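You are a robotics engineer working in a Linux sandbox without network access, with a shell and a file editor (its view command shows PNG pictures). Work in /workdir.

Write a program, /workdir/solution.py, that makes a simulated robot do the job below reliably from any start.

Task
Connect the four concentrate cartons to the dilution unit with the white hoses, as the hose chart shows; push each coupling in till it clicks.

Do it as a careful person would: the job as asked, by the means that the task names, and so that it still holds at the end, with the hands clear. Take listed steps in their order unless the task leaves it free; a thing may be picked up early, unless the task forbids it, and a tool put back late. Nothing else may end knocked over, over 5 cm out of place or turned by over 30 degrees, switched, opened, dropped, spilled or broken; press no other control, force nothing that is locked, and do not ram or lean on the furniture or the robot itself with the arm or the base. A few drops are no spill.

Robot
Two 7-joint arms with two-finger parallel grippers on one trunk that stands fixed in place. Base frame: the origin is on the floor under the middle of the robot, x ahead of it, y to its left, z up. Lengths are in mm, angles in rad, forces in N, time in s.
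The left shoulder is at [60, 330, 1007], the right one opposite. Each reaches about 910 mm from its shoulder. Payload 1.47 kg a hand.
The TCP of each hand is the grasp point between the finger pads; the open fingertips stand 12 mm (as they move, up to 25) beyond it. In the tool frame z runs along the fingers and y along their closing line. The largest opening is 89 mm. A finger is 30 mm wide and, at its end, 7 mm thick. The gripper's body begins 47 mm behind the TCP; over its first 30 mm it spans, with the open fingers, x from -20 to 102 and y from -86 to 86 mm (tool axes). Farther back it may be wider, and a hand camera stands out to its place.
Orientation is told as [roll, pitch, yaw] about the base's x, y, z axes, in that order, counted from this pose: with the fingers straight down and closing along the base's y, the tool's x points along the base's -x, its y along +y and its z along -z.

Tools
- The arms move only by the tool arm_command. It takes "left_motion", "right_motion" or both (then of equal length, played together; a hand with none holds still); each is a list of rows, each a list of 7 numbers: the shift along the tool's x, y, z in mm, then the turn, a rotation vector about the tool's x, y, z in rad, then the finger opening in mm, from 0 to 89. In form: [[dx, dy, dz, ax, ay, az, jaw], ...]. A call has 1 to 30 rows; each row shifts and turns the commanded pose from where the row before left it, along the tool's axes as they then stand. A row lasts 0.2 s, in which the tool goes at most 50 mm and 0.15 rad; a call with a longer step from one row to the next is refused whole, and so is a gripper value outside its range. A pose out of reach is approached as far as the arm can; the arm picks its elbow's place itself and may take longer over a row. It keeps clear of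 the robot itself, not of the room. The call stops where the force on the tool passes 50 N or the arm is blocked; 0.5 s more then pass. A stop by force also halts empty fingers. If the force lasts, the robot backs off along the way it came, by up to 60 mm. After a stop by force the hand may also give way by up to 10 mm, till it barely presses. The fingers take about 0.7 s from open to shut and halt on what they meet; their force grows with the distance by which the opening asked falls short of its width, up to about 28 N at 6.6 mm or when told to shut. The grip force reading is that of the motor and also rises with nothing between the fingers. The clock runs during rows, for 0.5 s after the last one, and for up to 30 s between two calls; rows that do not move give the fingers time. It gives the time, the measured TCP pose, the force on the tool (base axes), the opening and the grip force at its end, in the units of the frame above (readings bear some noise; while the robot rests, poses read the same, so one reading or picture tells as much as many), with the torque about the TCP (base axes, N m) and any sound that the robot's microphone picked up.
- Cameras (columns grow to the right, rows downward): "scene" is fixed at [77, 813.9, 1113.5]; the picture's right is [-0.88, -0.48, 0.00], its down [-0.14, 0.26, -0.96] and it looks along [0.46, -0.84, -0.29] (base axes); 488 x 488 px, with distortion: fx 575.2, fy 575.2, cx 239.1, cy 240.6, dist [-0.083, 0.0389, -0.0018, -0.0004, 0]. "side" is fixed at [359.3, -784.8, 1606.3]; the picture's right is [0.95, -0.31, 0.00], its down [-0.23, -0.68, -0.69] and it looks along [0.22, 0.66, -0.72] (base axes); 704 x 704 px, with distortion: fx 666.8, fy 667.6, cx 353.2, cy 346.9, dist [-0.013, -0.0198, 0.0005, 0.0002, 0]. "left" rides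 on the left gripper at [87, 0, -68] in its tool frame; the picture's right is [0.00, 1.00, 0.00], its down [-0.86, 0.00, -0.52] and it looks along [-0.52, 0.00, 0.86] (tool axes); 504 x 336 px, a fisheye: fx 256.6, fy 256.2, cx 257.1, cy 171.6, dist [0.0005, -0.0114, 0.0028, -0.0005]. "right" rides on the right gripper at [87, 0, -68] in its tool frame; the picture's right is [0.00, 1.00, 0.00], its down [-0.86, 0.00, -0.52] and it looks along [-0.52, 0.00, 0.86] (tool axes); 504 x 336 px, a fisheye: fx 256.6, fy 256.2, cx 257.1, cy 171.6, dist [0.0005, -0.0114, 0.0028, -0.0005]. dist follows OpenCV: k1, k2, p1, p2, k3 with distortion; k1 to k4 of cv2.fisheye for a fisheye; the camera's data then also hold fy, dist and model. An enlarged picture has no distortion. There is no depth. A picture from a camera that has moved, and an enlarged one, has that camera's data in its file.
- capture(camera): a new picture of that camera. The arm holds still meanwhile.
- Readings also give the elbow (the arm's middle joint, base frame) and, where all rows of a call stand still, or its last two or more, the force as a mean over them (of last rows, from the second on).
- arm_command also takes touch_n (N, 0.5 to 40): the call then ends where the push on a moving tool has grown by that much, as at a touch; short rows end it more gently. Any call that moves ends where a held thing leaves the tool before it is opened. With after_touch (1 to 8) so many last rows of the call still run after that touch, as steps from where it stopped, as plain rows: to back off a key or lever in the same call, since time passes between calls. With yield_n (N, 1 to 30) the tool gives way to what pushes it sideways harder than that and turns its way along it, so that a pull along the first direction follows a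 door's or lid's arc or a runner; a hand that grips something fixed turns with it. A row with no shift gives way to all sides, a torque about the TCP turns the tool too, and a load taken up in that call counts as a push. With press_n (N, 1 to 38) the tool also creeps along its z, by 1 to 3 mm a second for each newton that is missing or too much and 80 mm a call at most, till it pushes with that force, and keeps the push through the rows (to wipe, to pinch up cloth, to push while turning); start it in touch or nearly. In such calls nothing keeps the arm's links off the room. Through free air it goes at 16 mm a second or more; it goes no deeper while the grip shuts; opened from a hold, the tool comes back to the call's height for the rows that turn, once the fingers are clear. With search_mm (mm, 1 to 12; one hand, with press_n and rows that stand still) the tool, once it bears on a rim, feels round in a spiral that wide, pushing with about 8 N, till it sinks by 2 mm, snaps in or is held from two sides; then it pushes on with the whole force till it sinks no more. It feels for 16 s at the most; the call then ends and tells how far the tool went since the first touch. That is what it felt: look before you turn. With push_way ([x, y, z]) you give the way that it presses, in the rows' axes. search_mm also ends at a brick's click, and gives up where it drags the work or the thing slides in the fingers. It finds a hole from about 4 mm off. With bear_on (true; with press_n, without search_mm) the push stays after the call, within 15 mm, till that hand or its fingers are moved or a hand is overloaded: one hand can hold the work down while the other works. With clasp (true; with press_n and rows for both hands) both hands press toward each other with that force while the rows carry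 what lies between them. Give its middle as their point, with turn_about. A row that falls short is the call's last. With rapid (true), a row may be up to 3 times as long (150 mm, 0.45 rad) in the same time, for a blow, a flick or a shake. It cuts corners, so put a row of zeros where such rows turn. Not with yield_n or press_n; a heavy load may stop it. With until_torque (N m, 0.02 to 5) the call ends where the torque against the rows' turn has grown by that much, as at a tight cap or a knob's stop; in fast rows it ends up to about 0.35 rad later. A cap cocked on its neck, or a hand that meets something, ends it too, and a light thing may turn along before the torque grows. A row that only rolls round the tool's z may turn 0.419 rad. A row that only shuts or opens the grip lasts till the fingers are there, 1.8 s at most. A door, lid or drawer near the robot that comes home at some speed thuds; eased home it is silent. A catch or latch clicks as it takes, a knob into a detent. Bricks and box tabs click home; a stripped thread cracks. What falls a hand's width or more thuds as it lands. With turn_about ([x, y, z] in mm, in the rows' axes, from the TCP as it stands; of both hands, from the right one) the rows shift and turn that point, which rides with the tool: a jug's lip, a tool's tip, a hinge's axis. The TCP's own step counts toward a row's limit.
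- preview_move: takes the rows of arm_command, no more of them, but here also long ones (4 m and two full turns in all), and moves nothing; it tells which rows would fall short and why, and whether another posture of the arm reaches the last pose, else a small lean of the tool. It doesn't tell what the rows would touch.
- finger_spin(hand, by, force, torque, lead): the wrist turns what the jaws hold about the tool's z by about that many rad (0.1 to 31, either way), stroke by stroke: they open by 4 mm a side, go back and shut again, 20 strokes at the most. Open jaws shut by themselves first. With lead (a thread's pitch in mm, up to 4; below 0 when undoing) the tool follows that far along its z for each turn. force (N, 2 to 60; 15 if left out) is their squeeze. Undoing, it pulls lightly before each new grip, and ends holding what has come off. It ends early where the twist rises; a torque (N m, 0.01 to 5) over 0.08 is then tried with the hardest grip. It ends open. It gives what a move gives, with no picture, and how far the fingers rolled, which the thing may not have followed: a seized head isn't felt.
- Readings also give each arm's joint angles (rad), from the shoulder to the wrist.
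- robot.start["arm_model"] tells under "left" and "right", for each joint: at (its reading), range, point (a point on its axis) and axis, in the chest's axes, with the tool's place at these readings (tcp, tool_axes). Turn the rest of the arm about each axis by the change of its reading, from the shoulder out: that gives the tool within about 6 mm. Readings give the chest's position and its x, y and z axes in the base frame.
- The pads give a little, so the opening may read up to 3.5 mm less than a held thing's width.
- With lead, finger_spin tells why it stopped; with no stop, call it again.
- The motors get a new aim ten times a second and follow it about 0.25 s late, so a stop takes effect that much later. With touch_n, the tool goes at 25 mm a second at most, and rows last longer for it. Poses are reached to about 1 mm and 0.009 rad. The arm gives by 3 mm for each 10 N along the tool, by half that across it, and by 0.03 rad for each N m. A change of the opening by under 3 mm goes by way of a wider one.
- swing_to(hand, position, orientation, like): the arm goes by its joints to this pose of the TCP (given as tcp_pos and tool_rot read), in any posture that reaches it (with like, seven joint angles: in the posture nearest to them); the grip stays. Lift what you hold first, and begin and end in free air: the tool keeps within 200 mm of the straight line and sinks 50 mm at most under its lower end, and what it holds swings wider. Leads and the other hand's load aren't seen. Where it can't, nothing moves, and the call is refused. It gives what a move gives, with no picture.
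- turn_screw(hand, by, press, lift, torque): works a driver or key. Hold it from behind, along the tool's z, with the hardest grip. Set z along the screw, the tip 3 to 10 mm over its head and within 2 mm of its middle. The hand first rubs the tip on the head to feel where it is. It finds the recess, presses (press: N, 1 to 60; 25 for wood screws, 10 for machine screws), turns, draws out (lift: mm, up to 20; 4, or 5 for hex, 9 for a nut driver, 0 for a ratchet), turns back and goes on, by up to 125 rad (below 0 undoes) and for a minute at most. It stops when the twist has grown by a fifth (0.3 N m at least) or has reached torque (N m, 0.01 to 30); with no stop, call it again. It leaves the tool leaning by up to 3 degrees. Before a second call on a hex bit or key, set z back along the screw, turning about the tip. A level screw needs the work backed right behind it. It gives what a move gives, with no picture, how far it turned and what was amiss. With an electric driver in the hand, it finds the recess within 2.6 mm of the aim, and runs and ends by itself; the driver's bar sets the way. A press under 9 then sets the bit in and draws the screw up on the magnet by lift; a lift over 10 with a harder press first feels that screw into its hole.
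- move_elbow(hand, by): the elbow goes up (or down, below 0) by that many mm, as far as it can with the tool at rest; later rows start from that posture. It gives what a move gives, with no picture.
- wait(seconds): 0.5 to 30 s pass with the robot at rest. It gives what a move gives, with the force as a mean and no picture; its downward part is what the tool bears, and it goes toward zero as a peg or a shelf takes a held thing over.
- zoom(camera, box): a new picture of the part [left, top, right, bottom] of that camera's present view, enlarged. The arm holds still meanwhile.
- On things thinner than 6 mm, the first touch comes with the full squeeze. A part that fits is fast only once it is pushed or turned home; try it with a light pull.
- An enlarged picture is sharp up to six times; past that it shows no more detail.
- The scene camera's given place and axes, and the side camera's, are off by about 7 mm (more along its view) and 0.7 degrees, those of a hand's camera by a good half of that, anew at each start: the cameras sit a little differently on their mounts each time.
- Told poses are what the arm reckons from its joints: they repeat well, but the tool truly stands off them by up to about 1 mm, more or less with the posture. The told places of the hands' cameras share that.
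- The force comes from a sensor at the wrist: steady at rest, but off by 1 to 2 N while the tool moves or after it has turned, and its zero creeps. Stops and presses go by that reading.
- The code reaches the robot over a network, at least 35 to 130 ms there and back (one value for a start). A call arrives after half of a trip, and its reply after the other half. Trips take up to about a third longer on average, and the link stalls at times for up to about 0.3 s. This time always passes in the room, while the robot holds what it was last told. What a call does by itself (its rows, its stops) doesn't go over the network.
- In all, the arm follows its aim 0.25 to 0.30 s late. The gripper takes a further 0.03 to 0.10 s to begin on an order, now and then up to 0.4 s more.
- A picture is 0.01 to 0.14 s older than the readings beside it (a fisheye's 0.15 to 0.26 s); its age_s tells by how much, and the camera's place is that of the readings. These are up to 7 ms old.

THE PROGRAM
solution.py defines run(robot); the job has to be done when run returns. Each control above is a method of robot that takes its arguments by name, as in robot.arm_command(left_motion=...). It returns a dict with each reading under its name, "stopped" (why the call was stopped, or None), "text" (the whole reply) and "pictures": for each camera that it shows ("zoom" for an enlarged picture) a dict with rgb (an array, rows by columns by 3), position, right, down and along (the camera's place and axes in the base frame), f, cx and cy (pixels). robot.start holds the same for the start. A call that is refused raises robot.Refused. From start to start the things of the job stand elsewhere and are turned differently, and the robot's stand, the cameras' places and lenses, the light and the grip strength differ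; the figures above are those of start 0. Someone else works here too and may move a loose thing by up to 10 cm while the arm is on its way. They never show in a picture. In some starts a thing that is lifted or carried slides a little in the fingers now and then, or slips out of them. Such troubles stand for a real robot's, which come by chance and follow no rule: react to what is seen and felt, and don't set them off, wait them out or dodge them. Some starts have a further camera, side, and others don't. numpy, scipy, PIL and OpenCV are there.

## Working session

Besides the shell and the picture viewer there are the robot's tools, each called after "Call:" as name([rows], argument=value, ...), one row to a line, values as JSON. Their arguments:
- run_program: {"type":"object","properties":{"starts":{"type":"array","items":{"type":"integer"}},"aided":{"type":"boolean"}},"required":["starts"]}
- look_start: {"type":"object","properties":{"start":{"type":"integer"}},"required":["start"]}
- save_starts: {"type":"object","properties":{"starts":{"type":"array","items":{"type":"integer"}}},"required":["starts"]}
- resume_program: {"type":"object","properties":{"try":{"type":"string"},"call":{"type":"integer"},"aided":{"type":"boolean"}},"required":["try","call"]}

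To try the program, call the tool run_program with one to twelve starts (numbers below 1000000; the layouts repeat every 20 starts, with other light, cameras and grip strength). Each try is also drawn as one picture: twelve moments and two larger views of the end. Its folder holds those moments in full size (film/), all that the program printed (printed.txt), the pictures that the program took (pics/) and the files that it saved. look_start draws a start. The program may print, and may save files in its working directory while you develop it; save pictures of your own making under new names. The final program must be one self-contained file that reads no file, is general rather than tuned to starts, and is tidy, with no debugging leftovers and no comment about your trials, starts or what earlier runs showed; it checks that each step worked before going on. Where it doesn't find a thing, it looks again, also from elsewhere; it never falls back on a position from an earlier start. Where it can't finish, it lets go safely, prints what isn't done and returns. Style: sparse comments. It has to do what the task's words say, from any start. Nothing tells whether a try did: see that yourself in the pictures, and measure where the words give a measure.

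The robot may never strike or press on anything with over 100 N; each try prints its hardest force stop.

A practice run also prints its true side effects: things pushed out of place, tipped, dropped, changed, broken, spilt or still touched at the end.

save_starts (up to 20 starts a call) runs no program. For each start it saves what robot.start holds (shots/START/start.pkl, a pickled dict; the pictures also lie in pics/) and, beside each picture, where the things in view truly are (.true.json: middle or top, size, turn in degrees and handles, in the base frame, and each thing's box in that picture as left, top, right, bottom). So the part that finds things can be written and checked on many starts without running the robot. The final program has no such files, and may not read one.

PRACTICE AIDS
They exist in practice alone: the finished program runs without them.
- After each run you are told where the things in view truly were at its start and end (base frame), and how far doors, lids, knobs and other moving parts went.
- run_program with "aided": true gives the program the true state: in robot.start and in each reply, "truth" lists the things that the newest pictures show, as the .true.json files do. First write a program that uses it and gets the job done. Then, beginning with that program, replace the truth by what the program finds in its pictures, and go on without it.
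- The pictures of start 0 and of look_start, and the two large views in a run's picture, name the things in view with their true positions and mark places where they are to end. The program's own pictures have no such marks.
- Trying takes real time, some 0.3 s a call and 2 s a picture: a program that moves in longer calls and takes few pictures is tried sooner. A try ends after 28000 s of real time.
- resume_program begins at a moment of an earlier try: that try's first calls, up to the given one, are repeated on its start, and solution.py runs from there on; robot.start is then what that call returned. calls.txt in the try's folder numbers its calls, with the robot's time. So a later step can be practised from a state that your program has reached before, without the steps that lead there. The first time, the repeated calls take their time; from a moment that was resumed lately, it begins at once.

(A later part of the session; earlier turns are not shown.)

```bash
cd /workdir && cat src/f_job.py
```

```text
# ---------------------------------------------------------------- the job

CLICKS = {"snap", "click"}
WAIT_OUT, WAIT_ASIDE = 85.0, 48.0
DRAG_LIFT, FREE_LIFT, HOVER = 14.0, 355.0, 75.0
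# Where the camera hand stands for a survey: out from the board, to the side, over the table.
HIGH_STANDS = ((205, 0, 420), (150, -70, 380), (230, 70, 380))
LOW_STANDS = ((170, 140, 260), (170, -140, 260), (130, 0, 200))


def corners(middle, half):
    return middle + half * np.array([[-1, -1, 0], [-1, 1, 0], [1, -1, 0], [1, 1, 0]])


def touches(coupling, other):
    """Whether the hose of `coupling` meets the coupling `other` or its leg."""
    hose = np.concatenate([outline(end)[:, :2] for end in (coupling, coupling.mate) if end])
    return cKDTree(hose).query(outline(other)[:, :2])[0].min() < 5


class Job:
    """Lays one hose after the other before its left socket, then plugs in its two ends."""

    def __init__(self, robot):
        self.arms = Arms(robot)
        self.mishaps = (Trouble, robot.Refused)
        self.board = None
        self.pairs = []
        self.clicked, self.plugged = set(), set()
        self.focus = None
        self.others = []
        self.tried = []
        self.failures = self.clearings = 0

    def left_of(self, *couplings):
        return np.mean([self.board.local(coupling.middle)[1] for coupling in couplings if coupling])

    # Getting the bearings

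    def search_board(self):
        self.arms.use("right")
        for y, yaw, lean in ((-230, 0, 0.5), (-230, 0, 0.2), (0, 0.3, 0.5), (-400, -0.4, 0.5), (50, 0.8, 0.4)):
            self.arms.move((np.array([360.0, y, 1080.0]), leaning(yaw, lean)), jaw=OPEN)
            self.board = find_board(self.arms.look())
            if self.board:
                return
        raise Trouble("the sockets are nowhere to be seen")

    def look_from(self, out, left, height, yaw, lean):
        pose = self.board.place(out, left, height), leaning(self.board.yaw + yaw, lean)
        self.arms.move(pose, jaw=OPEN, within=np.inf)
        if height > 300:
            self.arms.straighten()
        return self.arms.look()

    def calibrate(self, left, yaw, trust):
        """Finds the working hand's camera mount and colour cast from views of the sockets."""
        arms, sightings = self.arms, []
        for out, aside, height, turn, lean in ((130, 70, 140, -0.5, 0.4), (85, 0, 130, 0, 0.2),
                                               (130, -70, 140, 0.5, 0.4), (210, 0, 320, 0, 0.65)):
            view = self.look_from(out, left + aside, height, yaw + turn, lean)
            sightings.append((view.picture, spot_rings(view, self.board, 22)))
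        if sum(len(rings) >= 3 for _, rings in sightings) < 3:
            raise Trouble("too few sockets show to measure the board")
        arms.mount[arms.hand], board, error = fit_mount(sightings, self.board, trust)
        if error > 1.5:
            raise Trouble("the views of the board disagree")
        picture, rings = max(sightings[:3], key=lambda sighting: len(sighting[1]))
        arms.gain[arms.hand] = white_gain(View(picture, arms.mount[arms.hand]), board, rings)
        return board

    def touch_table(self):
        arms, board = self.arms, self.board
        arms.move((board.place(110, 60, FINGER_REACH + 25), leaning(board.yaw - 0.3, 0)), jaw=20)
        if not arms.feel(-50 * UP, 3, pace=3):
            raise Trouble("the table is not where it seems")
        board.foot[2] = arms.position[2] - FINGER_REACH
        self.rise()

    def get_bearings(self):
        self.search_board()
        self.touch_table()
        self.board = self.calibrate(60, -0.2, [0, 0, 3, 0])
        for stand in ((210, 0, 320, 0, 0.7), (160, 60, 290, -0.1, 0.8), (200, -60, 380, 0, 0.6)):
            chart = read_chart(self.look_from(*stand), self.board)
            if chart:
                break
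        else:
            raise Trouble("the hose chart cannot be read")
        self.pairs = sorted((tuple(sorted(pair)) for pair in chart), reverse=True)
        self.arms.use("left")
        self.calibrate(250, -0.35, [0.5, 0.5, 0.5, 200])

    # Finding hoses and holds

    def stands(self):
        """After each failure the first look is from elsewhere, which shifts glare and shadows."""
        return HIGH_STANDS[self.failures % len(HIGH_STANDS)], *LOW_STANDS

    def survey(self, left, stand):
        """The loose couplings, with their legs, on the stretch of table round `left`."""
        arms, board = self.arms, self.board
        out, aside, height = stand
        y = board.place(out, left, 0)[1]
        arms.use("left" if y + aside + (90 if arms.hand == "left" else -90) > 0 else "right")
        whole = self.look_from(out, left + aside + np.clip(y, -300, 300) - y, height, 0, -0.1)
        region = corners(board.place(155, left, 0), np.array([245, 270, 0]))
        wide = arms.zoom(whole, region)
        places = orange_places(wide, board, region[0], region[-1])
        if not len(places):
            return []
        low, high = places.min(axis=0) - 45, places.max(axis=0) + 45
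        near = arms.zoom(whole, corners((low + high) / 2, np.maximum((high - low) / 2, 150)))
        couplings = find_couplings(near, board, low, high)
        trace_hoses(wide, board, couplings, region[0], region[-1])
        return couplings

    def find_loose(self):
        stretches = [self.focus] * (self.focus is not None) + [440, 60, -320]
        for stand, left in itertools.product(self.stands(), stretches):
            couplings = self.survey(left, stand)
            if couplings:
                return couplings
        raise Trouble("no loose hose is in sight")

    def plugged_discs(self, free_end):
        discs = [np.zeros((0, 3))]
        for pair in self.pairs:
            seated = self.plugged.intersection(pair)
            bend = SOCKETS[list(pair)].mean() if len(seated) == 2 else self.board.local(free_end.leg[-1])[1]
            discs += [plugged_outline(self.board, index, bend) for index in seated]
        return np.concatenate(discs)

    def grasps(self, ends, couplings, lift=DRAG_LIFT):
        """The holds on any of `ends`, the best first."""
        grasps = []
        for end in ends:
            fixed = self.plugged_discs(end)
            out = self.board.local(fixed)[:, 0]
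            raised = (STIFF_OUT < out) & (out < 102)
            discs = [fixed[~raised]] + [outline(other) for other in couplings if other is not end]
            grasps += grasps_of(end, np.concatenate(discs), fixed[raised], self.board)
        return sorted(grasps, key=lambda grasp: self.drawback(grasp, lift))

    def drawback(self, grasp, lift=DRAG_LIFT):
        """A hose is best dragged by a coupling, and best lifted near its bend, where it cannot hook others."""
        repeats = sum(np.linalg.norm(grasp.point - old.point) < 25 and abs(grasp.setback - old.setback) < 15
                      for old in self.tried)
        if lift == DRAG_LIFT:
            place = 25 * (not grasp.on_body) + 0.2 * grasp.setback
        else:
            place = 25 + 0.6 * abs(grasp.setback - 140)
        return place + 25 * max(3 - grasp.gaps.min(), 0) + 0.4 * np.linalg.norm(grasp.sidestep) + 45 * repeats

    def descent(self, grasp):
        return [grasp.approach(self.board.table + height) for height in (HOVER, 0)]

    def plugging_grasp(self, coupling, couplings, index):
        """A hold, with the hand ready for it, by which a coupling can be plugged in as it lies; or None."""
        home = self.board.place(20, SOCKETS[index], SOCKET_HEIGHT + 20), leaning(self.board.yaw, LEAN)
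        for grasp in self.grasps([coupling], couplings):
            if (grasp.on_body and self.drawback(grasp) < 55 + 10 * len(self.tried)
                    and self.arms.get_ready(self.descent(grasp) + [home])):
                return grasp
        return None

    # Handling

    def rise(self):
        arms = self.arms
        for height, jaw in ((25, arms.jaw), (HOVER + 15, max(arms.jaw, 36))):
            lift = self.board.table + FINGER_REACH + height - arms.position[2]
            if lift > 0:
                arms.lift(lift, jaw=jaw)

    def aim(self, grasp):
        """Corrects a grasp by a picture from just above it."""
        view = self.arms.look()
        low, high = grasp.point - 45, grasp.point + 45
        if grasp.setback <= RELIEF_SETBACK:
            for seen in find_couplings(view, self.board, low, high):
                turn = wrap(seen.yaw - grasp.coupling.yaw)
                if np.linalg.norm(seen.middle - grasp.coupling.middle) < 10 and abs(turn) < 0.3:
                    grasp.point, grasp.yaw = seen.along(-grasp.setback), grasp.yaw + turn
                    return
            if view.read(view.orange, grasp.coupling.along(np.arange(-10, 20, 2))).mean() > 0.2:
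                return
        else:
            shifts = np.arange(-6, 6.1, 0.5)[:, None] * leftward(grasp.yaw)
            lines = grasp.point + shifts[:, None] + np.arange(-14, 15, 2)[:, None] * heading(grasp.yaw)
            fits = hose_evidence(view, self.board, low, high)(lines[..., :2].reshape(-1, 2), grasp.yaw)
            fits = ndimage.gaussian_filter1d(fits.reshape(len(shifts), -1).mean(axis=1), 2)
            if fits.max() > 0.5:
                grasp.point = grasp.point + shifts[fits.argmax()]
                return
        raise Trouble("the hose is not where it was")

    def pick(self, grasp):
        arms, table = self.arms, self.board.table
        self.tried.append(grasp)
        arms.move(grasp.approach(table + HOVER), jaw=grasp.opening)
        self.aim(grasp)
        arms.move(grasp.approach(table + 66), grasp.approach(table + 22), pace=15, within=1.0)
        try:
            self.close_on(grasp)
        except Trouble:
            arms.grip(grasp.opening)
            arms.move(grasp.approach(table + 22), pace=10)
            raise

    def feel_down(self, grasp):
        """Lowers the open fingers until they touch; returns their height over the table."""
        arms, floor = self.arms, grasp.approach(self.board.table)[0][2]
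        for height, pace in ((3, 3), (-3, 1)):
            if arms.feel((floor + height - arms.position[2]) * UP, 6 if grasp.sidestep.any() else 3, pace):
                break
        return arms.position[2] - floor

    def close_on(self, grasp):
        arms, roomy = self.arms, grasp.setback > RELIEF_SETBACK and grasp.gaps.min() > 6
        if grasp.sidestep.any():
            arms.move(grasp.approach(self.board.table + 22, aside=False), pace=4, within=1.5, touch_n=6)
        height = self.feel_down(grasp)
        if roomy and 3.5 < height < 7:
            # A finger stands on the hose.
            arms.lift(6)
            arms.grip(grasp.opening + 18)
            height = self.feel_down(grasp)
        if height > 3.5:
            raise Trouble("the fingers did not get down to the table")
        arms.lift(max(1.2 if grasp.on_body else 0.6, -2 - height))
        arms.grip(0)
        if roomy and not arms.holding:
            # A hose that rests on another passes above the pads.
            arms.grip(grasp.opening + 18)
            arms.lift(30)
            arms.grip(0)
        if not -3.5 < arms.width - grasp.width < grasp.width / 4:
            raise Trouble("the fingers did not close on the part alone")

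    def let_go(self):
        """Lays down whatever is held, in front of the board, and lifts the hand."""
        arms, board = self.arms, self.board
        if arms.holding:
            out, left, height = board.local(arms.position)
            with suppress(Trouble):
                if height > FINGER_REACH + 25:
                    arms.move(*[(board.place(max(out, 75), left, z), arms.axes) for z in (height, FINGER_REACH + 25)],
                              pace=20)
                arms.feel((FINGER_REACH + 4 - board.local(arms.position)[2]) * UP, 3)
        if arms.jaw == 0:
            arms.grip(arms.width + 14)
        self.rise()

    def carry_path(self, grasp, left, lift, tethered):
        """Poses that lay a held hose down at `left`, with its coupling facing the board."""
        board, coupling = self.board, grasp.coupling

        def stop(out, along, height, yaw=board.yaw + 0.12):
            return grasp.pose(board.place(out, along, 0), yaw, board.table + height)

        now, end = board.local(grasp.point + grasp.sidestep)[1], WAIT_OUT + grasp.setback
        if tethered:
            stops = [stop(min(end - back, 165), along, lift) for back, along in ((0, now), (0, left), (20, left))]
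        elif lift == DRAG_LIFT:
            stops = [stop(end + 30, now, lift), stop(end + 30, left - 12, lift), stop(end, left, lift)]
        else:
            # The hose rises over its ends without sweeping them round, and they are drawn flat as they land.
            hang = max(WAIT_OUT - 40 * (not coupling.mate), min(grasp.setback + 10, 125))
            stops = [stop(hang, self.left_of(coupling, coupling.mate), lift, grasp.yaw), stop(hang, left, lift),
                     stop(max(hang + 45, end - 50), left, lift / 2), stop(end + 30, left, DRAG_LIFT),
                     stop(end, left, DRAG_LIFT)]
        return [grasp.approach(board.table + min(lift, 40))] + stops

    def shift(self, options, tethered=False):
        """Carries out the first (grasp, left, lift) that a hand reaches, or a part of its way."""
        arms, board = self.arms, self.board
        manner = {"pace": 3, "touch_n": 5} if tethered else {"pace": 30, "ease": 6}
        for grasp, goal, lift in options[:16]:
            now = board.local(grasp.point)[1]
            for left in np.linspace(goal, now, int(abs(goal - now) / 60) + 1, endpoint=False):
                if arms.get_ready(self.descent(grasp) + self.carry_path(grasp, left, lift, tethered)):
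                    self.pick(grasp)
                    try:
                        arms.move(*self.carry_path(grasp, left, lift, tethered), **manner)
                    finally:
                        self.focus = board.local(arms.position)[1] + 90
                    self.let_go()
                    return
        raise Trouble("no hand can take hold of the hose")

    def socket_in(self, view, index):
        """Where along the board a socket shows from close by."""
        rings = spot_rings(view, self.board, 6, likeness=0.7)
        if index not in rings:
            return SOCKETS[index]
        return self.board.local(view.on_plane(rings[index], self.board.foot, self.board.inward))[1]

    def push_home(self, touching):
        """Pushes the held coupling in, searching if it stops at `touching`, the face; True at a click."""
        arms, inward = self.arms, self.board.inward
        arms.heard -= CLICKS
        arms.feel(touching - arms.position + 18 * inward, 5, pace=2.5)
        entered = (arms.position - touching) @ inward > 5
        for options in [{}] * int(entered) + [{"search_mm": 7}, {"search_mm": 11}]:
            if arms.holding and not arms.heard & CLICKS:
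                arms.press(inward, 26, **options)
        return bool(arms.heard & CLICKS)

    def insert(self, index, middle):
        """Plugs in the coupling whose middle is held at `middle` in the tool's frame."""
        arms, board = self.arms, self.board
        view = arms.look()
        hole = board.place(0, self.socket_in(view, index), SOCKET_HEIGHT)
        pitch = held_pitch(view, arms.position + arms.axes @ middle, board.yaw)
        if abs(pitch) > 0.6:
            arms.move((arms.position - 15 * board.inward, leaning(board.yaw, LEAN - np.clip(pitch, -0.3, 0.3))))
            raise Trouble("the coupling has tipped in the fingers")
        pitch *= abs(pitch) > 0.05
        undone = np.clip(pitch, -0.3, 0.1)
        axes = leaning(board.yaw, LEAN - undone)
        nose = np.cos(pitch - undone) * board.inward + np.sin(pitch - undone) * UP
        touching = hole - axes @ middle - STEM_TIP * nose
        arms.move(*[(touching - back * board.inward + up * UP, axes) for back, up in ((33, 25), (22, 0), (7, 0))],
                  pace=20, within=0.7)
        if self.push_home(touching):
            return
        if arms.holding and arms.feel(-18 * board.inward, 4, pace=2):
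            # It sticks askew in the hole; a fresh grip lets it straighten.
            axes = leaning(board.yaw, LEAN)
            touching = hole - axes @ middle - STEM_TIP * board.inward
            arms.grip(26)
            arms.move((touching + 9 * board.inward, axes), pace=10, within=0.7)
            arms.grip(0)
            if arms.holding and self.push_home(touching):
                return
        raise Trouble("the coupling did not click")

    def plug(self, grasp, index):
        """Picks a coupling up, carries it over the plugged ones and pushes it into its socket."""
        arms, board = self.arms, self.board
        self.pick(grasp)
        out, left, height = board.local(arms.position + 1.3 * grasp.sidestep)
        axes, high = leaning(board.yaw, LEAN), height - BODY_RADIUS + SOCKET_HEIGHT + 25
        middle = ((grasp.setback + PAD_REACH * np.sin(LEAN)) * board.inward + (BODY_RADIUS - height) * UP) @ axes
        front, aside = grasp.setback + 68, SOCKETS[index] + np.copysign(80, left + 40 - SOCKETS[index])
        arms.move((board.place(out, left, height + 3), arms.axes),
                  (board.place(max(out, front), left, high), arms.axes),
                  (board.place(front, aside, high), axes), pace=22)
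        self.insert(index, middle)
        self.tried.clear()
        self.clicked.add(index)
        self.plugged.add(index)
        arms.grip(28)
        arms.move((arms.position - 8 * board.inward, arms.axes),
                  (board.place(front - 25, SOCKETS[index], high + 20), axes), pace=20)

    # Steps of the job

    def lift_for(self, end, couplings, goal):
        """A hose is dragged if it can trail freely behind the held end, else it is lifted clear."""
        left = self.left_of(end)
        if not end.is_right or self.left_of(end.mate) < (goal + 35 if left < goal else left):
            return FREE_LIFT
        others = [other for other in couplings if other not in (end, end.mate)]
        hindered = any(touches(end, other) or goal < self.left_of(other) < left for other in others)
        return FREE_LIFT if hindered else DRAG_LIFT

    def bring_hose(self, couplings, spot):
        """Moves the handiest hose so that its right end lies at `spot`."""
        def cost(grasp):
            end = grasp.coupling
            way = abs(self.left_of(end, end.mate) - spot)
            return self.drawback(grasp, lifts[end]) + way + 20 * (not end.is_right) + 65 * (not end.mate)

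        lifts = {end: self.lift_for(end, couplings, spot) for end in couplings}
        self.shift([(grasp, spot + 30 * (not grasp.coupling.is_right), lifts[grasp.coupling])
                    for grasp in sorted(self.grasps(couplings, couplings), key=cost)])

    def lies_at(self, end, spot):
        out, left, _ = self.board.local(end.middle)
        return 45 < out < 160 and -25 < left - spot < 20 and abs(wrap(end.yaw - self.board.yaw)) < 0.7

    def start_hose(self, index):
        """Plugs in a hose's left end if the hose lies ready and alone, else works toward that."""
        couplings, spot = self.find_loose(), SOCKETS[index] - WAIT_ASIDE
        right = next((end for end in couplings if end.is_right and self.lies_at(end, spot)), None)
        if not right:
            self.bring_hose(couplings, spot)
            return
        others = [other for other in couplings if other not in (right, right.mate)]
        strays = [other for other in others if touches(right, other) or self.left_of(other) < spot + 110]
        if strays and self.clearings < 4:
            self.clearings += 1
            away = max(spot + 280, 290)
            self.shift([(grasp, away, FREE_LIFT) for grasp in self.grasps(strays, couplings, FREE_LIFT)])
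        elif grasp := self.plugging_grasp(right.mate, couplings, index):
            self.others = [other.middle for other in others]
            self.plug(grasp, index)
        else:
            self.shift([(grasp, spot + 110, DRAG_LIFT) for grasp in self.grasps([right.mate], couplings)])
        self.focus = spot + 90

    def find_free_end(self, anchor, target):
        """The loose end of the hose that is plugged into socket `anchor`, and all couplings round it."""
        board = self.board
        between = board.place(WAIT_OUT, (SOCKETS[anchor] + SOCKETS[target]) / 2, 0)
        for stand, left in itertools.product(self.stands(), (SOCKETS[anchor] - 20, SOCKETS[target] + 40)):
            couplings = self.survey(left, stand)
            ends = [end for end in couplings if not end.mate
                    and np.linalg.norm(end.leg[-1] - board.place(150, SOCKETS[anchor], 0)) < HOSE_LENGTH / 2 + 50
                    and all(np.linalg.norm(end.middle - other) > 15 for other in self.others)]
            if ends:
                return min(ends, key=lambda end: np.linalg.norm(end.middle - between)), couplings
        self.check_sockets()
        raise Trouble("the hose's free end does not show")

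    def finish_hose(self, anchor, target):
        """Plugs in the free end of the hose in socket `anchor`, or moves it to where that can be done."""
        end, couplings = self.find_free_end(anchor, target)
        if grasp := self.plugging_grasp(end, couplings, target):
            self.plug(grasp, target)
            self.focus = min([self.board.local(other)[1] + 170 for other in self.others] + [440])
            self.clearings = 0
            return
        beside = SOCKETS[anchor] + np.copysign(WAIT_ASIDE, anchor - target)
        grasps = sorted(self.grasps([end], couplings), key=lambda grasp: self.drawback(grasp) + 0.6 * grasp.setback)
        self.shift([(grasp, self.open_spot(grasp) if grasp.setback < 80 else beside, DRAG_LIFT) for grasp in grasps],
                   tethered=True)

    def open_spot(self, grasp):
        """Where to take a hold so that its coupling lies clear of the plugged hoses, without crossing one."""
        points = np.array([grasp.point, grasp.point + grasp.sidestep, grasp.coupling.along(BODY_REAR)])
        hold, entry, body = self.board.local(points)[:, 1]
        taken = SOCKETS[list(self.plugged)]
        right, left = taken[taken < entry].max(initial=-np.inf), taken[taken > entry].min(initial=np.inf)
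        return np.median([right + WAIT_ASIDE, body, left - WAIT_ASIDE]) + np.clip(hold - body, -20, 20)

    def advance(self):
        """Takes the next step, first of all for a hose that is plugged in at one end."""
        first, second = min(self.unfinished(), key=self.plugged.isdisjoint)
        if self.plugged.isdisjoint((first, second)):
            self.start_hose(first)
        else:
            self.finish_hose(*((first, second) if first in self.plugged else (second, first)))

    def recover(self, mishap):
        print("Trying again:", mishap)
        self.failures += 1
        if self.board:
            with suppress(*self.mishaps):
                self.let_go()

    def check_sockets(self):
        """Counts those couplings as plugged in that have clicked and still show in their sockets."""
        arms, board, seen = self.arms, self.board, set()
        arms.use("right")
        for left in (130, -130):
            view = self.look_from(130, left + 40 * (self.failures % 3 - 1), 260, 0, 0.1)
            bodies = board.place(np.arange(8, 25, 4), SOCKETS[:, None], SOCKET_HEIGHT)
            shown = view.read(view.orange, bodies) * view.sees(bodies)
            seen.update(np.flatnonzero(shown.mean(axis=1) > 0.65).tolist())
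        self.plugged = self.clicked & seen
        arms.heard.clear()

    def unfinished(self):
        return [pair for pair in self.pairs if not set(pair) <= self.plugged]

    def work(self):
        for _ in range(3):
            try:
                self.get_bearings()
                break
            except self.mishaps as mishap:
                self.recover(mishap)
        else:
            raise Trouble("the board and its chart could not be measured")
        failed_in_a_row = 0
        for _ in range(100):
            try:
                self.advance()
                failed_in_a_row = 0
            except self.mishaps as mishap:
                failed_in_a_row += 1
                self.recover(mishap)
            if "pop" in self.arms.heard or not self.unfinished():
                with suppress(*self.mishaps):
                    self.check_sockets()
            if not self.unfinished() or failed_in_a_row > 15:
                return


def run(robot):
    job = Job(robot)
    try:
        job.work()
    except job.mishaps as mishap:
        print("Giving up:", mishap)
    with suppress(*job.mishaps):
        if job.board:
            job.let_go()
        job.arms.park()
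    for first, second in job.unfinished():
        print(f"Not connected: {SOCKET_NAMES[first]} and {SOCKET_NAMES[second]}")
    if not job.pairs:
        print("No hose is connected")
```

```bash
cd /workdir && cat src/a_head.py src/d_grasp.py src/e_arms.py
```

```text
"""Connects the four concentrate cartons to the dilution unit as the hose chart shows."""
import itertools
import re
from contextlib import suppress
from dataclasses import dataclass
from functools import cached_property

import cv2
import numpy as np
from scipy import ndimage
from scipy.optimize import least_squares
from scipy.signal import lfilter
from scipy.spatial import cKDTree
from scipy.spatial.transform import Rotation

HANDS = {"right": -1, "left": 1}
UP = np.array([0.0, 0.0, 1.0])

# Sizes of the parts in mm. Sockets are counted from left to right along the board.
SOCKETS = np.array([262.0, 166.0, 78.0, 26.0, -26.0, -78.0, -166.0, -262.0])
SOCKET_NAMES = ("carton 1", "carton 2", "inlet A", "inlet B", "inlet C", "inlet D", "carton 3", "carton 4")
CARTONS, INLETS = (0, 1, 6, 7), (2, 3, 4, 5)
SOCKET_HEIGHT, RING_RADIUS, HOLE_RADIUS = 55.0, 11.7, 3.9
BOARD_LIP, BOARD_HALF = 27.0, 310.0
# Places along a coupling's axis, from its middle.
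RELIEF_END, BODY_REAR, BODY_FRONT, STEM_TIP = -25.5, -15.5, 11.5, 25.5
BODY_RADIUS, RELIEF_RADIUS, LATCH_TOP = 7.5, 3.7, 8.0
HOSE_RADIUS, HOSE_LENGTH = 2.75, 380.0
FINGER_REACH, FINGER_HALF = 25.2, 14.5


class Trouble(Exception):
    """A step did not work out; the caller may look again and retry."""


def unit(v):
    return v / np.linalg.norm(v, axis=-1, keepdims=True)


def heading(yaw):
    return np.array([np.cos(yaw), np.sin(yaw), 0.0])


def leftward(yaw):
    return heading(yaw + np.pi / 2)


def wrap(angle):
    return (angle + np.pi) % (2 * np.pi) - np.pi


def rotation_of(rpy):
    return Rotation.from_euler("xyz", rpy).as_matrix() @ np.diag([-1.0, 1.0, -1.0])


def turn_between(axes, other):
    return Rotation.from_matrix(axes.T @ other).as_rotvec()


def leaning(yaw, lean):
    """Tool axes with the fingers down, their tips swung by `lean` toward `yaw`."""
    return rotation_of([0.0, -lean, yaw])


def ramp(value, zero, one):
    return np.clip((value - zero) / (one - zero), 0, 1)


def blur(image, sigma):
    return cv2.GaussianBlur(image, (0, 0), sigma)


def disc(radius):
    return cv2.getStructuringElement(cv2.MORPH_ELLIPSE, (2 * radius + 1,) * 2)


class View:
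    """A hand camera's picture; `mount` corrects the camera's told pose, `gain` its colour cast."""

    def __init__(self, picture, mount=np.zeros(6), gain=np.ones(3)):
        self.picture, self.gain = picture, gain
        told = unit(np.array([picture[k] for k in ("right", "down", "along")], float)).T
        self.position = np.asarray(picture["position"], float) + told @ mount[:3]
        self.axes = told @ Rotation.from_rotvec(mount[3:]).as_matrix()
        self.focal = np.array([picture["f"], picture.get("fy", picture["f"])])
        self.centre = np.array([picture["cx"], picture["cy"]])
        self.fisheye = picture["dist"] if picture.get("model") == "fisheye" else None
        self.size = np.array(np.shape(picture["rgb"])[1::-1])

    @cached_property
    def rgb(self):
        return (np.asarray(self.picture["rgb"]) * self.gain).astype(np.float32)

    @cached_property
    def pale(self):
        """Log brightness that is high only where the picture is whitish."""
        return np.log(blur(self.rgb, 0.6).min(axis=2) + 10)

    @cached_property
    def orange(self):
        """From 0 to 1, how far each pixel shows a coupling's colour, in shade or highlight."""
        red, green, blue = np.moveaxis(blur(self.rgb, 0.8), 2, 0)
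        blue = blue / np.sqrt(self.gain[2])
        hue = (green - blue) / np.maximum(red - blue, 1e-3)
        chroma = (red - green) * ramp(hue, 0.17, 0.26) * ramp(hue, 0.78, 0.68)
        nearby = np.maximum(cv2.dilate(chroma, disc(9)), 32)
        share = ramp(chroma * (1 + 1.5 * ramp(green, 150, 210)) / nearby, 0.25, 0.7)
        return np.where(red > 225, cv2.morphologyEx(share, cv2.MORPH_CLOSE, disc(7)), share)

    def read(self, layer, points):
        return ndimage.map_coordinates(layer, np.moveaxis(self.project(points), -1, 0)[::-1], order=1, mode="nearest")

    def stretch(self, angle):
        return np.polyval([*self.fisheye[::-1], 1.0], angle * angle)

    def project(self, points):
        local = (np.asarray(points, float) - self.position) @ self.axes
        if self.fisheye is None:
            scale = 1 / np.maximum(local[..., 2], 1e-3)
        else:
            radius = np.hypot(local[..., 0], local[..., 1]) + 1e-9
            angle = np.arctan2(radius, local[..., 2])
            scale = angle * self.stretch(np.minimum(angle, 1.3)) / radius
        return local[..., :2] * scale[..., None] * self.focal + self.centre

    def rays(self, pixels):
        flat = (np.asarray(pixels, float) - self.centre) / self.focal
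        if self.fisheye is not None:
            angle = bent = np.linalg.norm(flat, axis=-1, keepdims=True) + 1e-9
            for _ in range(5):
                angle = bent / self.stretch(angle)
            flat = flat * np.tan(angle) / bent
        return unit(flat @ self.axes[:, :2].T + self.axes[:, 2])

    def on_plane(self, pixels, point, normal=UP):
        rays = self.rays(pixels)
        return self.position + rays * ((point - self.position) @ normal / (rays @ normal))[..., None]

    def sees(self, points, margin=2):
        pixels = self.project(points)
        return np.all((pixels > margin) & (pixels < self.size - 1 - margin), axis=-1)

    def sample(self, grid):
        """Colours at a rows x columns x 3 array of places; black outside the picture."""
        pixels = np.clip(self.project(grid), -9, 9999).astype(np.float32)
        return cv2.remap(self.rgb, pixels[..., 0], pixels[..., 1], cv2.INTER_LINEAR)


# ---------------------------------------------------------------- grasps

LEAN = 0.2
PAD_REACH = FINGER_REACH - 3
BODY_SETBACKS, RELIEF_SETBACK = (8.0, 13.0), 32.0
FINGER_THICKNESS = 8.0
STIFF_OUT = 46.0  # A plugged hose does not give way this near to its socket.
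# Corners of the nearly shut gripper in the tool frame.
HULL = np.array([[x, side * y, z] for side in (-1, 1) for x, y, z in
                 ((-15, 22, 25), (15, 22, 25), (-20, 62, -47), (102, 62, -47), (-60, 18, -85), (-60, 18, -125))])


@dataclass(eq=False)
class Grasp:
    """A hold `setback` mm behind a coupling's middle, with `gaps` to the right and left pad.

    Under a plugged hose, the fingers come down off by `sidestep` and then brush that hose aside.
    """
    coupling: Coupling
    setback: float
    point: np.ndarray
    yaw: float
    width: float
    gaps: np.ndarray
    sidestep: np.ndarray = None

    @property
    def on_body(self):
        return self.setback in BODY_SETBACKS

    @property
    def opening(self):
        return self.width + np.maximum(self.gaps, 0).sum()

    def pose(self, point, yaw, floor):
        """The tool's pose with the pads round `point` and the fingertips at height `floor`."""
        lean = LEAN * self.on_body
        position = point - PAD_REACH * np.sin(lean) * heading(yaw)
        position[2] = floor + fingertip_drop(lean)
        return position, leaning(yaw, lean)

    @property
    def between_pads(self):
        right, left = np.maximum(self.gaps, 0)
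        return self.point + (left - right) / 2 * leftward(self.yaw)

    def approach(self, floor, aside=True):
        return self.pose(self.between_pads + aside * self.sidestep, self.yaw, floor)


def fingertip_drop(lean):
    return FINGER_REACH * np.cos(lean) + FINGER_HALF * np.sin(lean)


def clears_board(board, pose):
    """Whether the gripper stays in front of the board and of what stands in line with it."""
    out, left, height = board.local(pose[0] + HULL @ pose[1].T).T
    limit = np.where(np.abs(left) > BOARD_HALF, 20, np.where(height < 15, BOARD_LIP + 1, 6))
    return bool(np.all(out > limit))


def outline(coupling):
    """Rows of x, y and radius of discs that cover a coupling and its leg."""
    along = np.arange(-24.0, 25, 3)
    radii = np.where(along < BODY_REAR, 4.0, np.where(along < BODY_FRONT + 1, BODY_RADIUS, 2.5))
    return np.r_[np.c_[coupling.along(along)[:, :2], radii],
                 np.c_[coupling.leg[:, :2], np.full(len(coupling.leg), HOSE_RADIUS)]]


def plugged_outline(board, index, bend):
    """Discs that cover a hose on its way from a socket toward its bend, which lies at `bend` along the board."""
    out = np.arange(0.0, 135, 4)
    left = SOCKETS[index] + (bend - SOCKETS[index]) * np.interp(out, (40, 65, 100, 150), (0, 0.04, 0.24, 0.6))
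    return np.c_[board.place(out, left, 0)[:, :2], np.where(out < STIFF_OUT, 6.5, 4.0)]


def finger_gaps(point, yaw, radius, discs):
    """Gaps that put each finger midway between the part and whatever lies beside it."""
    along, across = ((discs[:, :2] - point[:2]) @ np.array([heading(yaw), leftward(yaw)])[:, :2].T).T
    room = np.abs(across) - discs[:, 2] - radius - FINGER_THICKNESS
    beside = np.abs(along) < FINGER_HALF + 4
    return np.array([room[beside & (side * across >= 0)].min(initial=13.0) / 2 for side in (-1, 1)])


def sidestep_for(grasp, overhead, board):
    """The least shift along the board that takes the open fingers out from under the discs."""
    for size in sorted(range(-32, 33, 2), key=abs):
        shift = size * leftward(board.yaw)
        if finger_gaps(grasp.between_pads + shift, grasp.yaw, grasp.opening / 2, overhead).min() > 1:
            return shift
    return None


def grasps_of(coupling, discs, overhead, board):
    """The ways to hold a coupling, or the hose behind it, among the things that the discs cover."""
    # The closing fingers can turn a coupling a little, which keeps a steeply turned hand off the board.
    turn = wrap(coupling.yaw - board.yaw)
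    skews = {0.0, np.clip(np.clip(turn, -0.55, 0.55) - turn, -0.35, 0.35)}
    holds = [(setback, coupling.along(-setback), coupling.yaw + skew, BODY_RADIUS + 3.5 * abs(skew))
             for skew in skews for setback in BODY_SETBACKS]
    holds.append((RELIEF_SETBACK, coupling.along(-RELIEF_SETBACK), coupling.yaw, RELIEF_RADIUS))
    for i in range(4, 32, 2):
        chord = coupling.leg[i - 3] - coupling.leg[i + 3]
        holds.append((5 * i - RELIEF_END, coupling.leg[i - 3:i + 4].mean(axis=0),
                      np.arctan2(chord[1], chord[0]), HOSE_RADIUS))
    grasps = [Grasp(coupling, setback, point, yaw, 2 * radius, finger_gaps(point, yaw, radius, discs))
              for setback, point, yaw, radius in holds]
    for grasp in grasps:
        grasp.sidestep = sidestep_for(grasp, overhead, board)
    return [grasp for grasp in grasps
            if grasp.sidestep is not None and clears_board(board, grasp.approach(board.table))]


# ---------------------------------------------------------------- moving and looking

OPEN = 89.0
SHOULDER = np.array([60.0, 330.0, 1007.0])
ARM_LENGTH, WRIST_OFFSET, HAND_LENGTH = 632.0, 76.0, 247.0


def wrist_room(hand, inward, poses):
    """The least angle between a wrist and its stop, which lies where the hand points along the arm."""
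    x, y, z = np.array([position - HAND_LENGTH * axes[:, 2] - SHOULDER * [1, HANDS[hand], 1]
                        for position, axes in poses]).T
    if np.hypot(np.hypot(x, y) - WRIST_OFFSET, z).max() > ARM_LENGTH:
        return -np.inf
    yaws = np.array([np.arctan2(-axes[0, 1], axes[1, 1]) for _, axes in poses])
    return min((yaws - np.arctan2(y, x)) * HANDS[hand] * (-1 if inward else 1))


class Arms:
    """Moves one hand at a time through (position, axes) poses, while the other one is parked."""

    def __init__(self, robot):
        self.robot = robot
        self.state = robot.wait(seconds=0.5)
        self.hand = "left"
        self.jaw = OPEN
        self.mount = {hand: np.zeros(6) for hand in HANDS}
        self.gain = {hand: np.ones(3) for hand in HANDS}
        self.heard = set()

    @property
    def position(self):
        return np.array(self.state[self.hand + "_tcp_pos"], float)

    @property
    def axes(self):
        return rotation_of(self.state[self.hand + "_tool_rot"])

    @property
    def joints(self):
        return [float(angle) for angle in self.state[self.hand + "_joint angles"]]

    @property
    def inward(self):
        """Whether the wrist is on that side of its stop from which it turns toward the other arm."""
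        return self.joints[6] > 0

    @property
    def width(self):
        return float(self.state[self.hand + "_width"])

    @property
    def holding(self):
        return self.jaw == 0 and self.width > 1.5

    def steps(self, poses, pace, turn_pace=0.14, ease=1):
        """Tool-frame steps through the poses; changes of speed are spread over `ease` steps."""
        path = [(self.position, self.axes)]
        for goal, goal_axes in poses:
            position, axes = path[-1]
            turn = turn_between(axes, goal_axes)
            count = int(max(np.linalg.norm(goal - position) / pace, np.linalg.norm(turn) / turn_pace)) + 1
            path += [(position + share * (goal - position), axes @ Rotation.from_rotvec(share * turn).as_matrix())
                     for share in np.arange(1, count + 1) / count]
        positions, frames = zip(*(path + path[-1:] * (ease - 1)))
        shifts = lfilter(np.ones(ease), ease, np.diff(positions, axis=0), axis=0)
        return [np.r_[a.T @ shift, turn_between(a, b)] for shift, a, b in zip(shifts, frames, frames[1:])]

    def motion(self, steps):
        return {self.hand + "_motion": [[*map(float, step), float(self.jaw)] for step in steps]}

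    def reaches(self, poses):
        try:
            reply = self.robot.preview_move(**self.motion(self.steps(poses, 400.0, 1.0)))
        except self.robot.Refused:
            return False
        return "fall short" not in reply["text"]

    def command(self, steps, **options):
        for first in range(0, len(steps), 30):
            self.state = self.robot.arm_command(**self.motion(steps[first:first + 30]), **options)
            self.heard.update(re.findall("[a-z]+", str(self.state.get("heard", ""))))
            if self.state["stopped"] or "out of reach" in self.state["text"]:
                break
        return self.state["stopped"]

    def move(self, *poses, pace=45.0, ease=1, jaw=None, within=8.0, **options):
        """Goes through the poses at `pace` mm a row and comes to rest at the last."""
        self.jaw = self.jaw if jaw is None else jaw
        for _ in range(3):
            points = np.array([self.position] + [position for position, _ in poses])
            stopped = self.command(self.steps(poses, pace, ease=ease) + [np.zeros(6)], **options)
            if stopped:
                raise Trouble(stopped)
            gaps = np.linalg.norm(points - self.position, axis=1)
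            twist = np.linalg.norm(turn_between(self.axes, poses[-1][1]))
            if gaps[-1] < within and twist < 0.03 + within / 500:
                return
            poses = poses[np.argmin(gaps[:-1] + gaps[1:] - np.linalg.norm(np.diff(points, axis=0), axis=1)):]
        if gaps[-1] > 8 or twist > 0.06:
            raise Trouble(f"the {self.hand} hand fell short of its goal")

    def lift(self, height, **options):
        self.move((self.position + height * UP, self.axes), pace=20, **options)

    def feel(self, shift, force, pace=4.0):
        """Goes straight by `shift`; True if the hand met something on the way."""
        steps = self.steps([(self.position + shift, self.axes)], pace)
        return bool(self.command(steps, touch_n=force))

    def press(self, way, force, **options):
        self.command([np.zeros(6)] * 6, press_n=force, push_way=(way @ self.axes).tolist(), **options)

    def grip(self, jaw):
        self.jaw = jaw
        self.command([np.zeros(6)])

    def swing(self, position, orientation, like):
        with suppress(self.robot.Refused):
            self.state = self.robot.swing_to(hand=self.hand, position=position.tolist(),
                                             orientation=list(orientation), like=like)

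    def straighten(self):
        """In free air, swings the elbow back from wherever a joint's limit has pushed it."""
        first, second, third, fourth, _, sixth, seventh = self.joints
        if abs(third) > 0.35:
            self.swing(self.position, self.state[self.hand + "_tool_rot"],
                       [wrap(first + third), float(second * np.cos(third)), 0.0, fourth, 0.0, sixth, seventh])

    def park(self, inward=False):
        side = HANDS[self.hand]
        position, yaws = np.array([340.0, side * 470, 1100.0]), {False: side * 0.68, True: side * 0.24}
        self.move((position, leaning(yaws[self.inward], 0)))
        if self.inward != inward or abs(self.joints[2]) > 0.35:
            self.swing(position, [0.0, 0.0, yaws[inward]], [-0.46, -0.6, 0.0, 2.2, 0.0, 1.55, 2.9 if inward else -2.9])

    def use(self, hand, inward=False):
        if hand != self.hand:
            self.park()
            self.hand = hand
        if inward != self.inward:
            self.park(inward)

    def get_ready(self, poses):
        """Takes a hand, and a side of its wrist's stop, that can go through the poses; False if none can."""
        for hand in HANDS:
            rooms = [wrist_room(hand, inward, poses) for inward in (False, True)]
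            if max(rooms) > -0.65:
                self.use(hand, bool(rooms[0] < min(-0.35, rooms[1])))
                if self.reaches(poses):
                    return True
        return False

    def view(self, picture):
        return View(picture, self.mount[self.hand], self.gain[self.hand])

    def look(self):
        """A picture taken once the arm has settled, for pictures are older than their poses."""
        self.state = self.robot.wait(seconds=0.8)
        return self.view(self.robot.capture(camera=self.hand)["pictures"][self.hand])

    def zoom(self, whole, points):
        """An enlarged picture of that part of the present view `whole` which holds the points."""
        pixels = np.clip(whole.project(points), 0, whole.size)
        box = [int(v) for v in (*pixels.min(axis=0), *pixels.max(axis=0))]
        return self.view(self.robot.zoom(camera=self.hand, box=box)["pictures"]["zoom"])
```

```bash
cd /workdir && cat dbg.py; ls runs/036_start45 | head -100; awk -F'[][ ]' '$2>=120 && $2<=262' runs/036_start45/log.txt | cut -c1-220 | grep -v "^\[[0-9]* *[0-9.]*\] *arm_command" | head -150
```

```text
# ---- development harness
import pickle, base64, time, traceback
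RESUME = None
np.set_printoptions(precision=1, suppress=True, linewidth=200)
_LOG = open('log.txt', 'w', buffering=1)
_J = [None]
class _Count:
    def __init__(s, r): s.r = r; s.n = 0
    def __getattr__(s, k):
        v = getattr(s.r, k)
        if k in ('Refused', 'start'): return v
        def f(**a):
            s.n += 1
            r = v(**a)
            if k == 'arm_command':
                h = 'left' if 'left_motion' in a else 'right'
                o = {x: y for x, y in a.items() if 'motion' not in x and x != 'push_way'}
                if o or r['stopped'] or r.get('heard'):
                    b = _J[0].board
                    log('    cmd', h[0], o, b.local(np.array(r[h + '_tcp_pos'])) if b else '', 'F', r[h + '_wrist_force'], 'w', r[h + '_width'], r.get('heard', ''), str(r['stopped'])[:70])
            if 'out of reach' in r['text'] or k == 'move_elbow': log('    REACH', k, [l for l in r['text'].split('\n') if 'reach' in l][0][-95:])
            return r
        return f
def log(*a):
    j = _J[0]
    print(f"[{j.arms.robot.n} {j.arms.state['time_s']:.0f}s]", *a, file=_LOG)
def _wrap(name, before=None, after=None):
    f = getattr(Job, name)
    def g(s, *a, **k):
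        if before: before(s, *a)
        try: r = f(s, *a, **k)
        except Exception as e:
            if not getattr(e, 'seen', 0): log('  !!', name, repr(e)[:200]); e.seen = 1
            raise
        if after: after(s, r, *a)
        return r
    setattr(Job, name, g)
def _state(s, *a):
    d = {k: v for k, v in s.__dict__.items() if k not in ('arms', 'mishaps', 'board', 'tried')}
    pickle.dump((d, (s.board.foot, s.board.yaw), {k: getattr(s.arms, k) for k in ('hand', 'jaw', 'mount', 'gain')}), open(f'state_{s.arms.robot.n}.pkl', 'wb'))
    log('STEP', a, sorted(s.plugged))
_th = trace_hoses
def trace_hoses(view, board, C, low, high):
    _th(view, board, C, low, high)
    im = view.sample(level_grid(low, high, board.table + 4, 1.)[:490, :540]).clip(0, 255).astype(np.uint8)
    for k, c in enumerate(C):
        col = [(255,0,0),(0,255,0),(0,128,255),(255,0,255),(0,255,255),(255,255,0),(0,0,255),(128,0,255)][min(k, C.index(c.mate)) % 8] if c.mate in C else (0, 0, 0)
        for p in c.leg: cv2.circle(im, tuple(int(round(x)) for x in (p - low)[1::-1]), 1, col, -1)
        cv2.line(im, *[tuple(int(round(x)) for x in (p - low)[1::-1]) for p in c.along([-15, 25])], (0, 0, 255) if c.is_right else (255, 255, 255), 1)
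    cv2.imwrite(f'sv_{_J[0].arms.robot.n:03d}.png', im[::-1, ::-1, ::-1])
def _cs(s, c): return '(%.0f,%.0f,%.0f° %.2f %s)' % (*s.board.local(c.middle)[:2], np.degrees(wrap(c.yaw - s.board.yaw)), c.score, {True: 'R', False: 'L', None: '?'}[c.is_right])
_wrap('start_hose', _state); _wrap('finish_hose', _state)
_wrap('survey', None, lambda s, r, left, *a: log('  survey', s.arms.hand[0], round(left), *[_cs(s, c) for c in sorted(r, key=lambda c: c.middle[1])]))
_wrap('pick', lambda s, g: log('  pick', s.arms.hand[0], _cs(s, g.coupling), g.setback, g.gaps, 'ss%.0f' % np.linalg.norm(g.sidestep), 'INW' * s.arms.inward), lambda s, r, g: log('    held', s.arms.width, s.board.local(s.arms.position)))
_wrap('aim', lambda s, g: setattr(g, 'old', (g.point, g.yaw)), lambda s, r, g: log('    aim', g.point - g.old[0], round(np.degrees(g.yaw - g.old[1]), 1)))
_wrap('plug', lambda s, g, i: log('  plug', i)); _wrap('let_go', lambda s: log('  let_go', s.board.local(s.arms.position), s.arms.width))
_wrap('shift', lambda s, o, *a: log('  shift', [(round(a[1]), a[2]) for a in o[:1]]))
_wrap('socket_in', None, lambda s, r, v, i: log('    ring', np.round(r - SOCKETS[i], 1)))
_wrap('push_home', lambda s, t: log('    touching', s.board.local(t)))
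_hp = held_pitch
def held_pitch(*a):
    p = _hp(*a); log('    pitch %.2f' % p); return p
_wrap('calibrate', None, lambda s, r, *a: log('calib', r.foot, round(r.yaw, 3), s.arms.mount[s.arms.hand] * [1, 1, 1, 1e3, 1e3, 1e3]))
_init, _gb, _run = Job.__init__, Job.get_bearings, run
def _i(s, r): _J[0] = s; _init(s, r)
def _g(s):
    if not RESUME: return _gb(s)
    d, b, a = pickle.loads(base64.b64decode(RESUME)); s.__dict__.update(d); s.clicked = set(s.plugged); s.tried = []; s.board = Board(*b); s.arms.__dict__.update(a)
_print = print
def print(*a, **k):
    if a[0] != 'Trying again:': _print(*a, **k)
Job.__init__, Job.get_bearings = _i, _g
def run(robot):
    _run(_Count(robot)); log('END', sorted(_J[0].plugged)); print('plugged', len(_J[0].plugged))
STOP_AFTER = None
def _stop(s):
    if STOP_AFTER and set(STOP_AFTER) <= s.plugged: raise SystemExit
_wrap('advance', _stop)
_wrap('check_sockets', None, lambda s, r: log('  check', sorted(s.plugged)))
_wk = Job.work
def _wk2(s):
    try: _wk(s)
    except SystemExit: pass
Job.work = _wk2
_gr = Arms.grip
def _gr2(s, jaw):
    _gr(s, jaw)
    if jaw == 0: log('    shut', s.width)
Arms.grip = _gr2
calls.txt
film
film.png
log.txt
pics
printed.txt
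solution.py
state_117.pkl
state_139.pkl
state_150.pkl
state_171.pkl
state_186.pkl
state_206.pkl
state_227.pkl
state_247.pkl
state_252.pkl
state_258.pkl
state_263.pkl
state_268.pkl
state_273.pkl
state_278.pkl
state_283.pkl
state_288.pkl
state_293.pkl
state_298.pkl
state_303.pkl
state_308.pkl
state_313.pkl
state_318.pkl
state_323.pkl
state_40.pkl
state_61.pkl
state_89.pkl
sv_046.png
sv_067.png
sv_097.png
sv_124.png
sv_144.png
sv_156.png
sv_176.png
sv_191.png
sv_211.png
sv_232.png
sv_252.png
sv_258.png
sv_263.png
sv_268.png
sv_273.png
sv_278.png
sv_283.png
sv_288.png
sv_293.png
sv_298.png
sv_303.png
sv_308.png
sv_313.png
sv_318.png
sv_323.png
sv_328.png
[124 205s]   survey l 440 (1,423,-6° 0.86 R) (-12,464,-10° 0.87 L) (65,499,20° 0.72 R) (71,507,11° 0.76 L) (71,546,-11° 0.87 R) (64,585,-12° 0.87 L)
[124 205s]   shift [(30, 355.0)]
[125 205s]   pick l (1,423,-6° 0.86 R) 135.5 [6.5 2.9] ss0 
[128 214s]     aim [-0.2 -0.5  0. ] 0.0
[130 216s]     cmd l {'touch_n': 3} [135.4 441.7  27.7] F [0.5, 0.0, 0.0] w 14.3  None
[131 218s]     cmd l {'touch_n': 3} [135.3 441.   25.5] F [-0.1, 0.2, 0.4] w 14.3  stopped in row 5 (left hand): the force on the tool changed by as much
[133 221s]     shut 5.2
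[133 221s]     held 5.2 [135.1 441.   26.5]
[135 230s]   let_go [220.8 384.1  38.5] 5.2
[136 230s]     cmd l {'touch_n': 3} [220.6 383.8  30.9] F [0.0, 0.2, 1.6] w 5.2  stopped in row 3 (left hand): the force on the tool changed by as much
[139 235s] STEP (2,) [5, 7]
[144 239s]   survey l 474 (93,392,4° 0.75 R) (90,410,16° 0.77 L) (65,487,17° 0.81 R) (72,506,8° 0.81 L) (71,546,-11° 0.83 R) (63,584,-12° 0.84 L)
[144 239s]   shift [(30, 14.0)]
[146 247s]   pick r (93,392,4° 0.75 R) 175.5 [6.5 2.3] ss0 
[149 252s]   !! aim Trouble('the hose is not where it was')
[149 252s]   let_go [263.7 353.4  99.4] 13.5
[150 253s] STEP (2,) [5, 7]
[156 261s]   survey l 474 (94,392,5° 0.63 L) (90,410,14° 0.68 R) (65,486,16° 0.83 R) (72,506,9° 0.85 L) (71,546,-11° 0.86 R) (64,584,-12° 0.86 L)
[156 261s]   shift [(30, 355.0)]
[157 261s]   pick l (65,486,16° 0.83 R) 135.5 [6.5 6.5] ss0 
[160 269s]     aim [-0.1  0.5  0. ] 0.0
[162 271s]     cmd l {'touch_n': 3} [194.1 444.   28. ] F [0.0, -0.3, 0.5] w 17.9  None
[163 273s]     cmd l {'touch_n': 3} [194.3 443.8  25.3] F [0.1, 0.2, 0.1] w 17.9  stopped in row 4 (left hand): the force on the tool changed by as much
[165 276s]     shut 5.2
[165 276s]     held 5.2 [194.5 443.8  26.4]
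[167 285s]   let_go [220.2 384.5  38.1] 5.2
[168 285s]     cmd l {'touch_n': 3} [219.7 384.2  31.4] F [-0.4, 0.0, 1.6] w 5.2  stopped in row 3 (left hand): the force on the tool changed by as much
[171 290s] STEP (2,) [5, 7]
[176 294s]   survey l 475 (95,396,5° 0.65 R) (86,412,9° 0.67 R) (94,432,3° 0.78 L) (98,453,9° 0.82 L) (71,547,-11° 0.85 R) (63,585,-11° 0.85 L)
[176 294s]   shift [(30, 355.0)]
[177 294s]   pick l (98,453,9° 0.82 L) 115.5 [-0.4  6.5] ss0 
[180 300s]     aim [ 0.1 -0.5  0. ] 0.0
[182 302s]     cmd l {'touch_n': 3} [212.3 440.2  29.5] F [0.0, 0.1, 0.3] w 11.7  stopped in row 7 (left hand): the force on the tool changed by as much
[184 306s]   !! pick Trouble('the fingers did not get down to the table')
[184 306s]   let_go [213.  440.5  47.4] 11.7
[186 309s] STEP (2,) [5, 7]
[191 313s]   survey l 475 (95,394,2° 0.77 R) (86,412,10° 0.77 R) (94,432,4° 0.83 L) (97,452,9° 0.81 L) (71,546,-11° 0.83 R) (63,584,-11° 0.84 L)
[191 313s]   shift [(60, 355.0)]
[192 313s]   pick l (94,432,4° 0.83 L) 95.5 [ 6.5 -1. ] ss0 
[195 320s]     aim [ 0.1 -0.5  0. ] 0.0
[197 322s]     cmd l {'touch_n': 3} [188.5 422.7  28.8] F [-0.3, 0.0, 1.1] w 12.5  None
[198 324s]     cmd l {'touch_n': 3} [188.4 422.4  28.4] F [0.0, -0.2, 1.2] w 12.5  stopped in row 4 (left hand): the force on the tool changed by as much
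[200 327s]     shut 3.6
[200 327s]     held 3.6 [188.5 423.5  28.8]
[202 335s]   let_go [179.7 374.2  39.7] 3.1
[203 335s]     cmd l {'touch_n': 3} [179.8 373.3  33.8] F [-0.4, -0.4, 1.5] w 3.1  stopped in row 3 (left hand): the force on the tool changed by as much
[206 340s] STEP (2,) [5, 7]
[211 344s]   survey l 464 (90,360,-9° 0.81 L) (88,384,12° 0.76 R) (95,400,4° 0.74 R) (97,452,8° 0.82 L) (71,546,-11° 0.83 R) (63,584,-12° 0.84 L)
[211 344s]   shift [(30, 355.0)]
[212 344s]   pick l (97,452,8° 0.82 L) 135.5 [6.5 6.5] ss0 
[215 353s]     aim [ 0.1 -0.5  0. ] 0.0
[218 355s]     cmd l {'touch_n': 3} [231.  436.3  29. ] F [-0.4, -0.1, 0.2] w 17.9  None
[219 357s]     cmd l {'touch_n': 3} [230.7 436.2  25.4] F [0.3, 0.1, 0.1] w 17.9  stopped in row 5 (left hand): the force on the tool changed by as much
[221 361s]     shut 4.7
[221 361s]     held 4.7 [230.8 436.2  25.4]
[223 370s]   let_go [220.2 382.7  38.8] 4.7
[224 370s]     cmd l {'touch_n': 3} [220.1 382.4  30.6] F [0.0, -0.2, 0.5] w 4.7  stopped in row 3 (left hand): the force on the tool changed by as much
[227 375s] STEP (2,) [5, 7]
[232 378s]   survey l 473 (88,359,-5° 0.79 L) (88,383,16° 0.75 R) (92,399,22° 0.69 R) (93,417,13° 0.73 L) (71,546,-11° 0.80 R) (63,584,-12° 0.81 L)
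[232 378s]   shift [(60, 355.0)]
[233 378s]   pick l (93,417,13° 0.73 L) 115.5 [3.6 6.5] ss0 
[236 388s]     aim [-0.3  1.5  0. ] 0.0
[238 389s]     cmd l {'touch_n': 3} [206.7 397.9  28.4] F [0.1, -0.1, 0.3] w 15.6  None
[239 391s]     cmd l {'touch_n': 3} [206.5 397.9  25.4] F [0.0, 0.3, 0.3] w 15.6  stopped in row 6 (left hand): the force on the tool changed by as much
[241 395s]     shut 4.7
[241 395s]     held 4.7 [206.7 397.9  26.5]
[243 403s]   let_go [199.9 339.6  37.8] 4.7
[244 403s]     cmd l {'touch_n': 3} [200.  339.8  30.4] F [-0.2, 0.3, 2.0] w 4.7  None
[247 408s] STEP (2,) [5, 7]
[252 412s]   survey l 430 (88,339,15° 0.81 R) (85,359,-10° 0.70 L) (90,378,20° 0.73 L) (86,396,21° 0.76 L) (71,546,-11° 0.82 R) (64,584,-12° 0.82 L)
[252 412s]   shift [(30, 355.0)]
[252 412s]   !! shift Trouble('no hand can take hold of the hose')
[252 412s]   let_go [228.7 500.6 379.1] 88.4
[252 412s] STEP (2,) [5, 7]
[258 420s]   survey l 430 (89,339,16° 0.82 R) (85,359,-10° 0.72 L) (91,379,20° 0.73 L) (87,397,21° 0.74 R) (71,546,-12° 0.84 R) (64,584,-12° 0.84 L)
[258 420s]   shift [(30, 355.0)]
[258 420s]   !! shift Trouble('no hand can take hold of the hose')
[258 420s]   let_go [205.4 429.9 419.7] 88.4
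[258 420s] STEP (2,) [5, 7]
```

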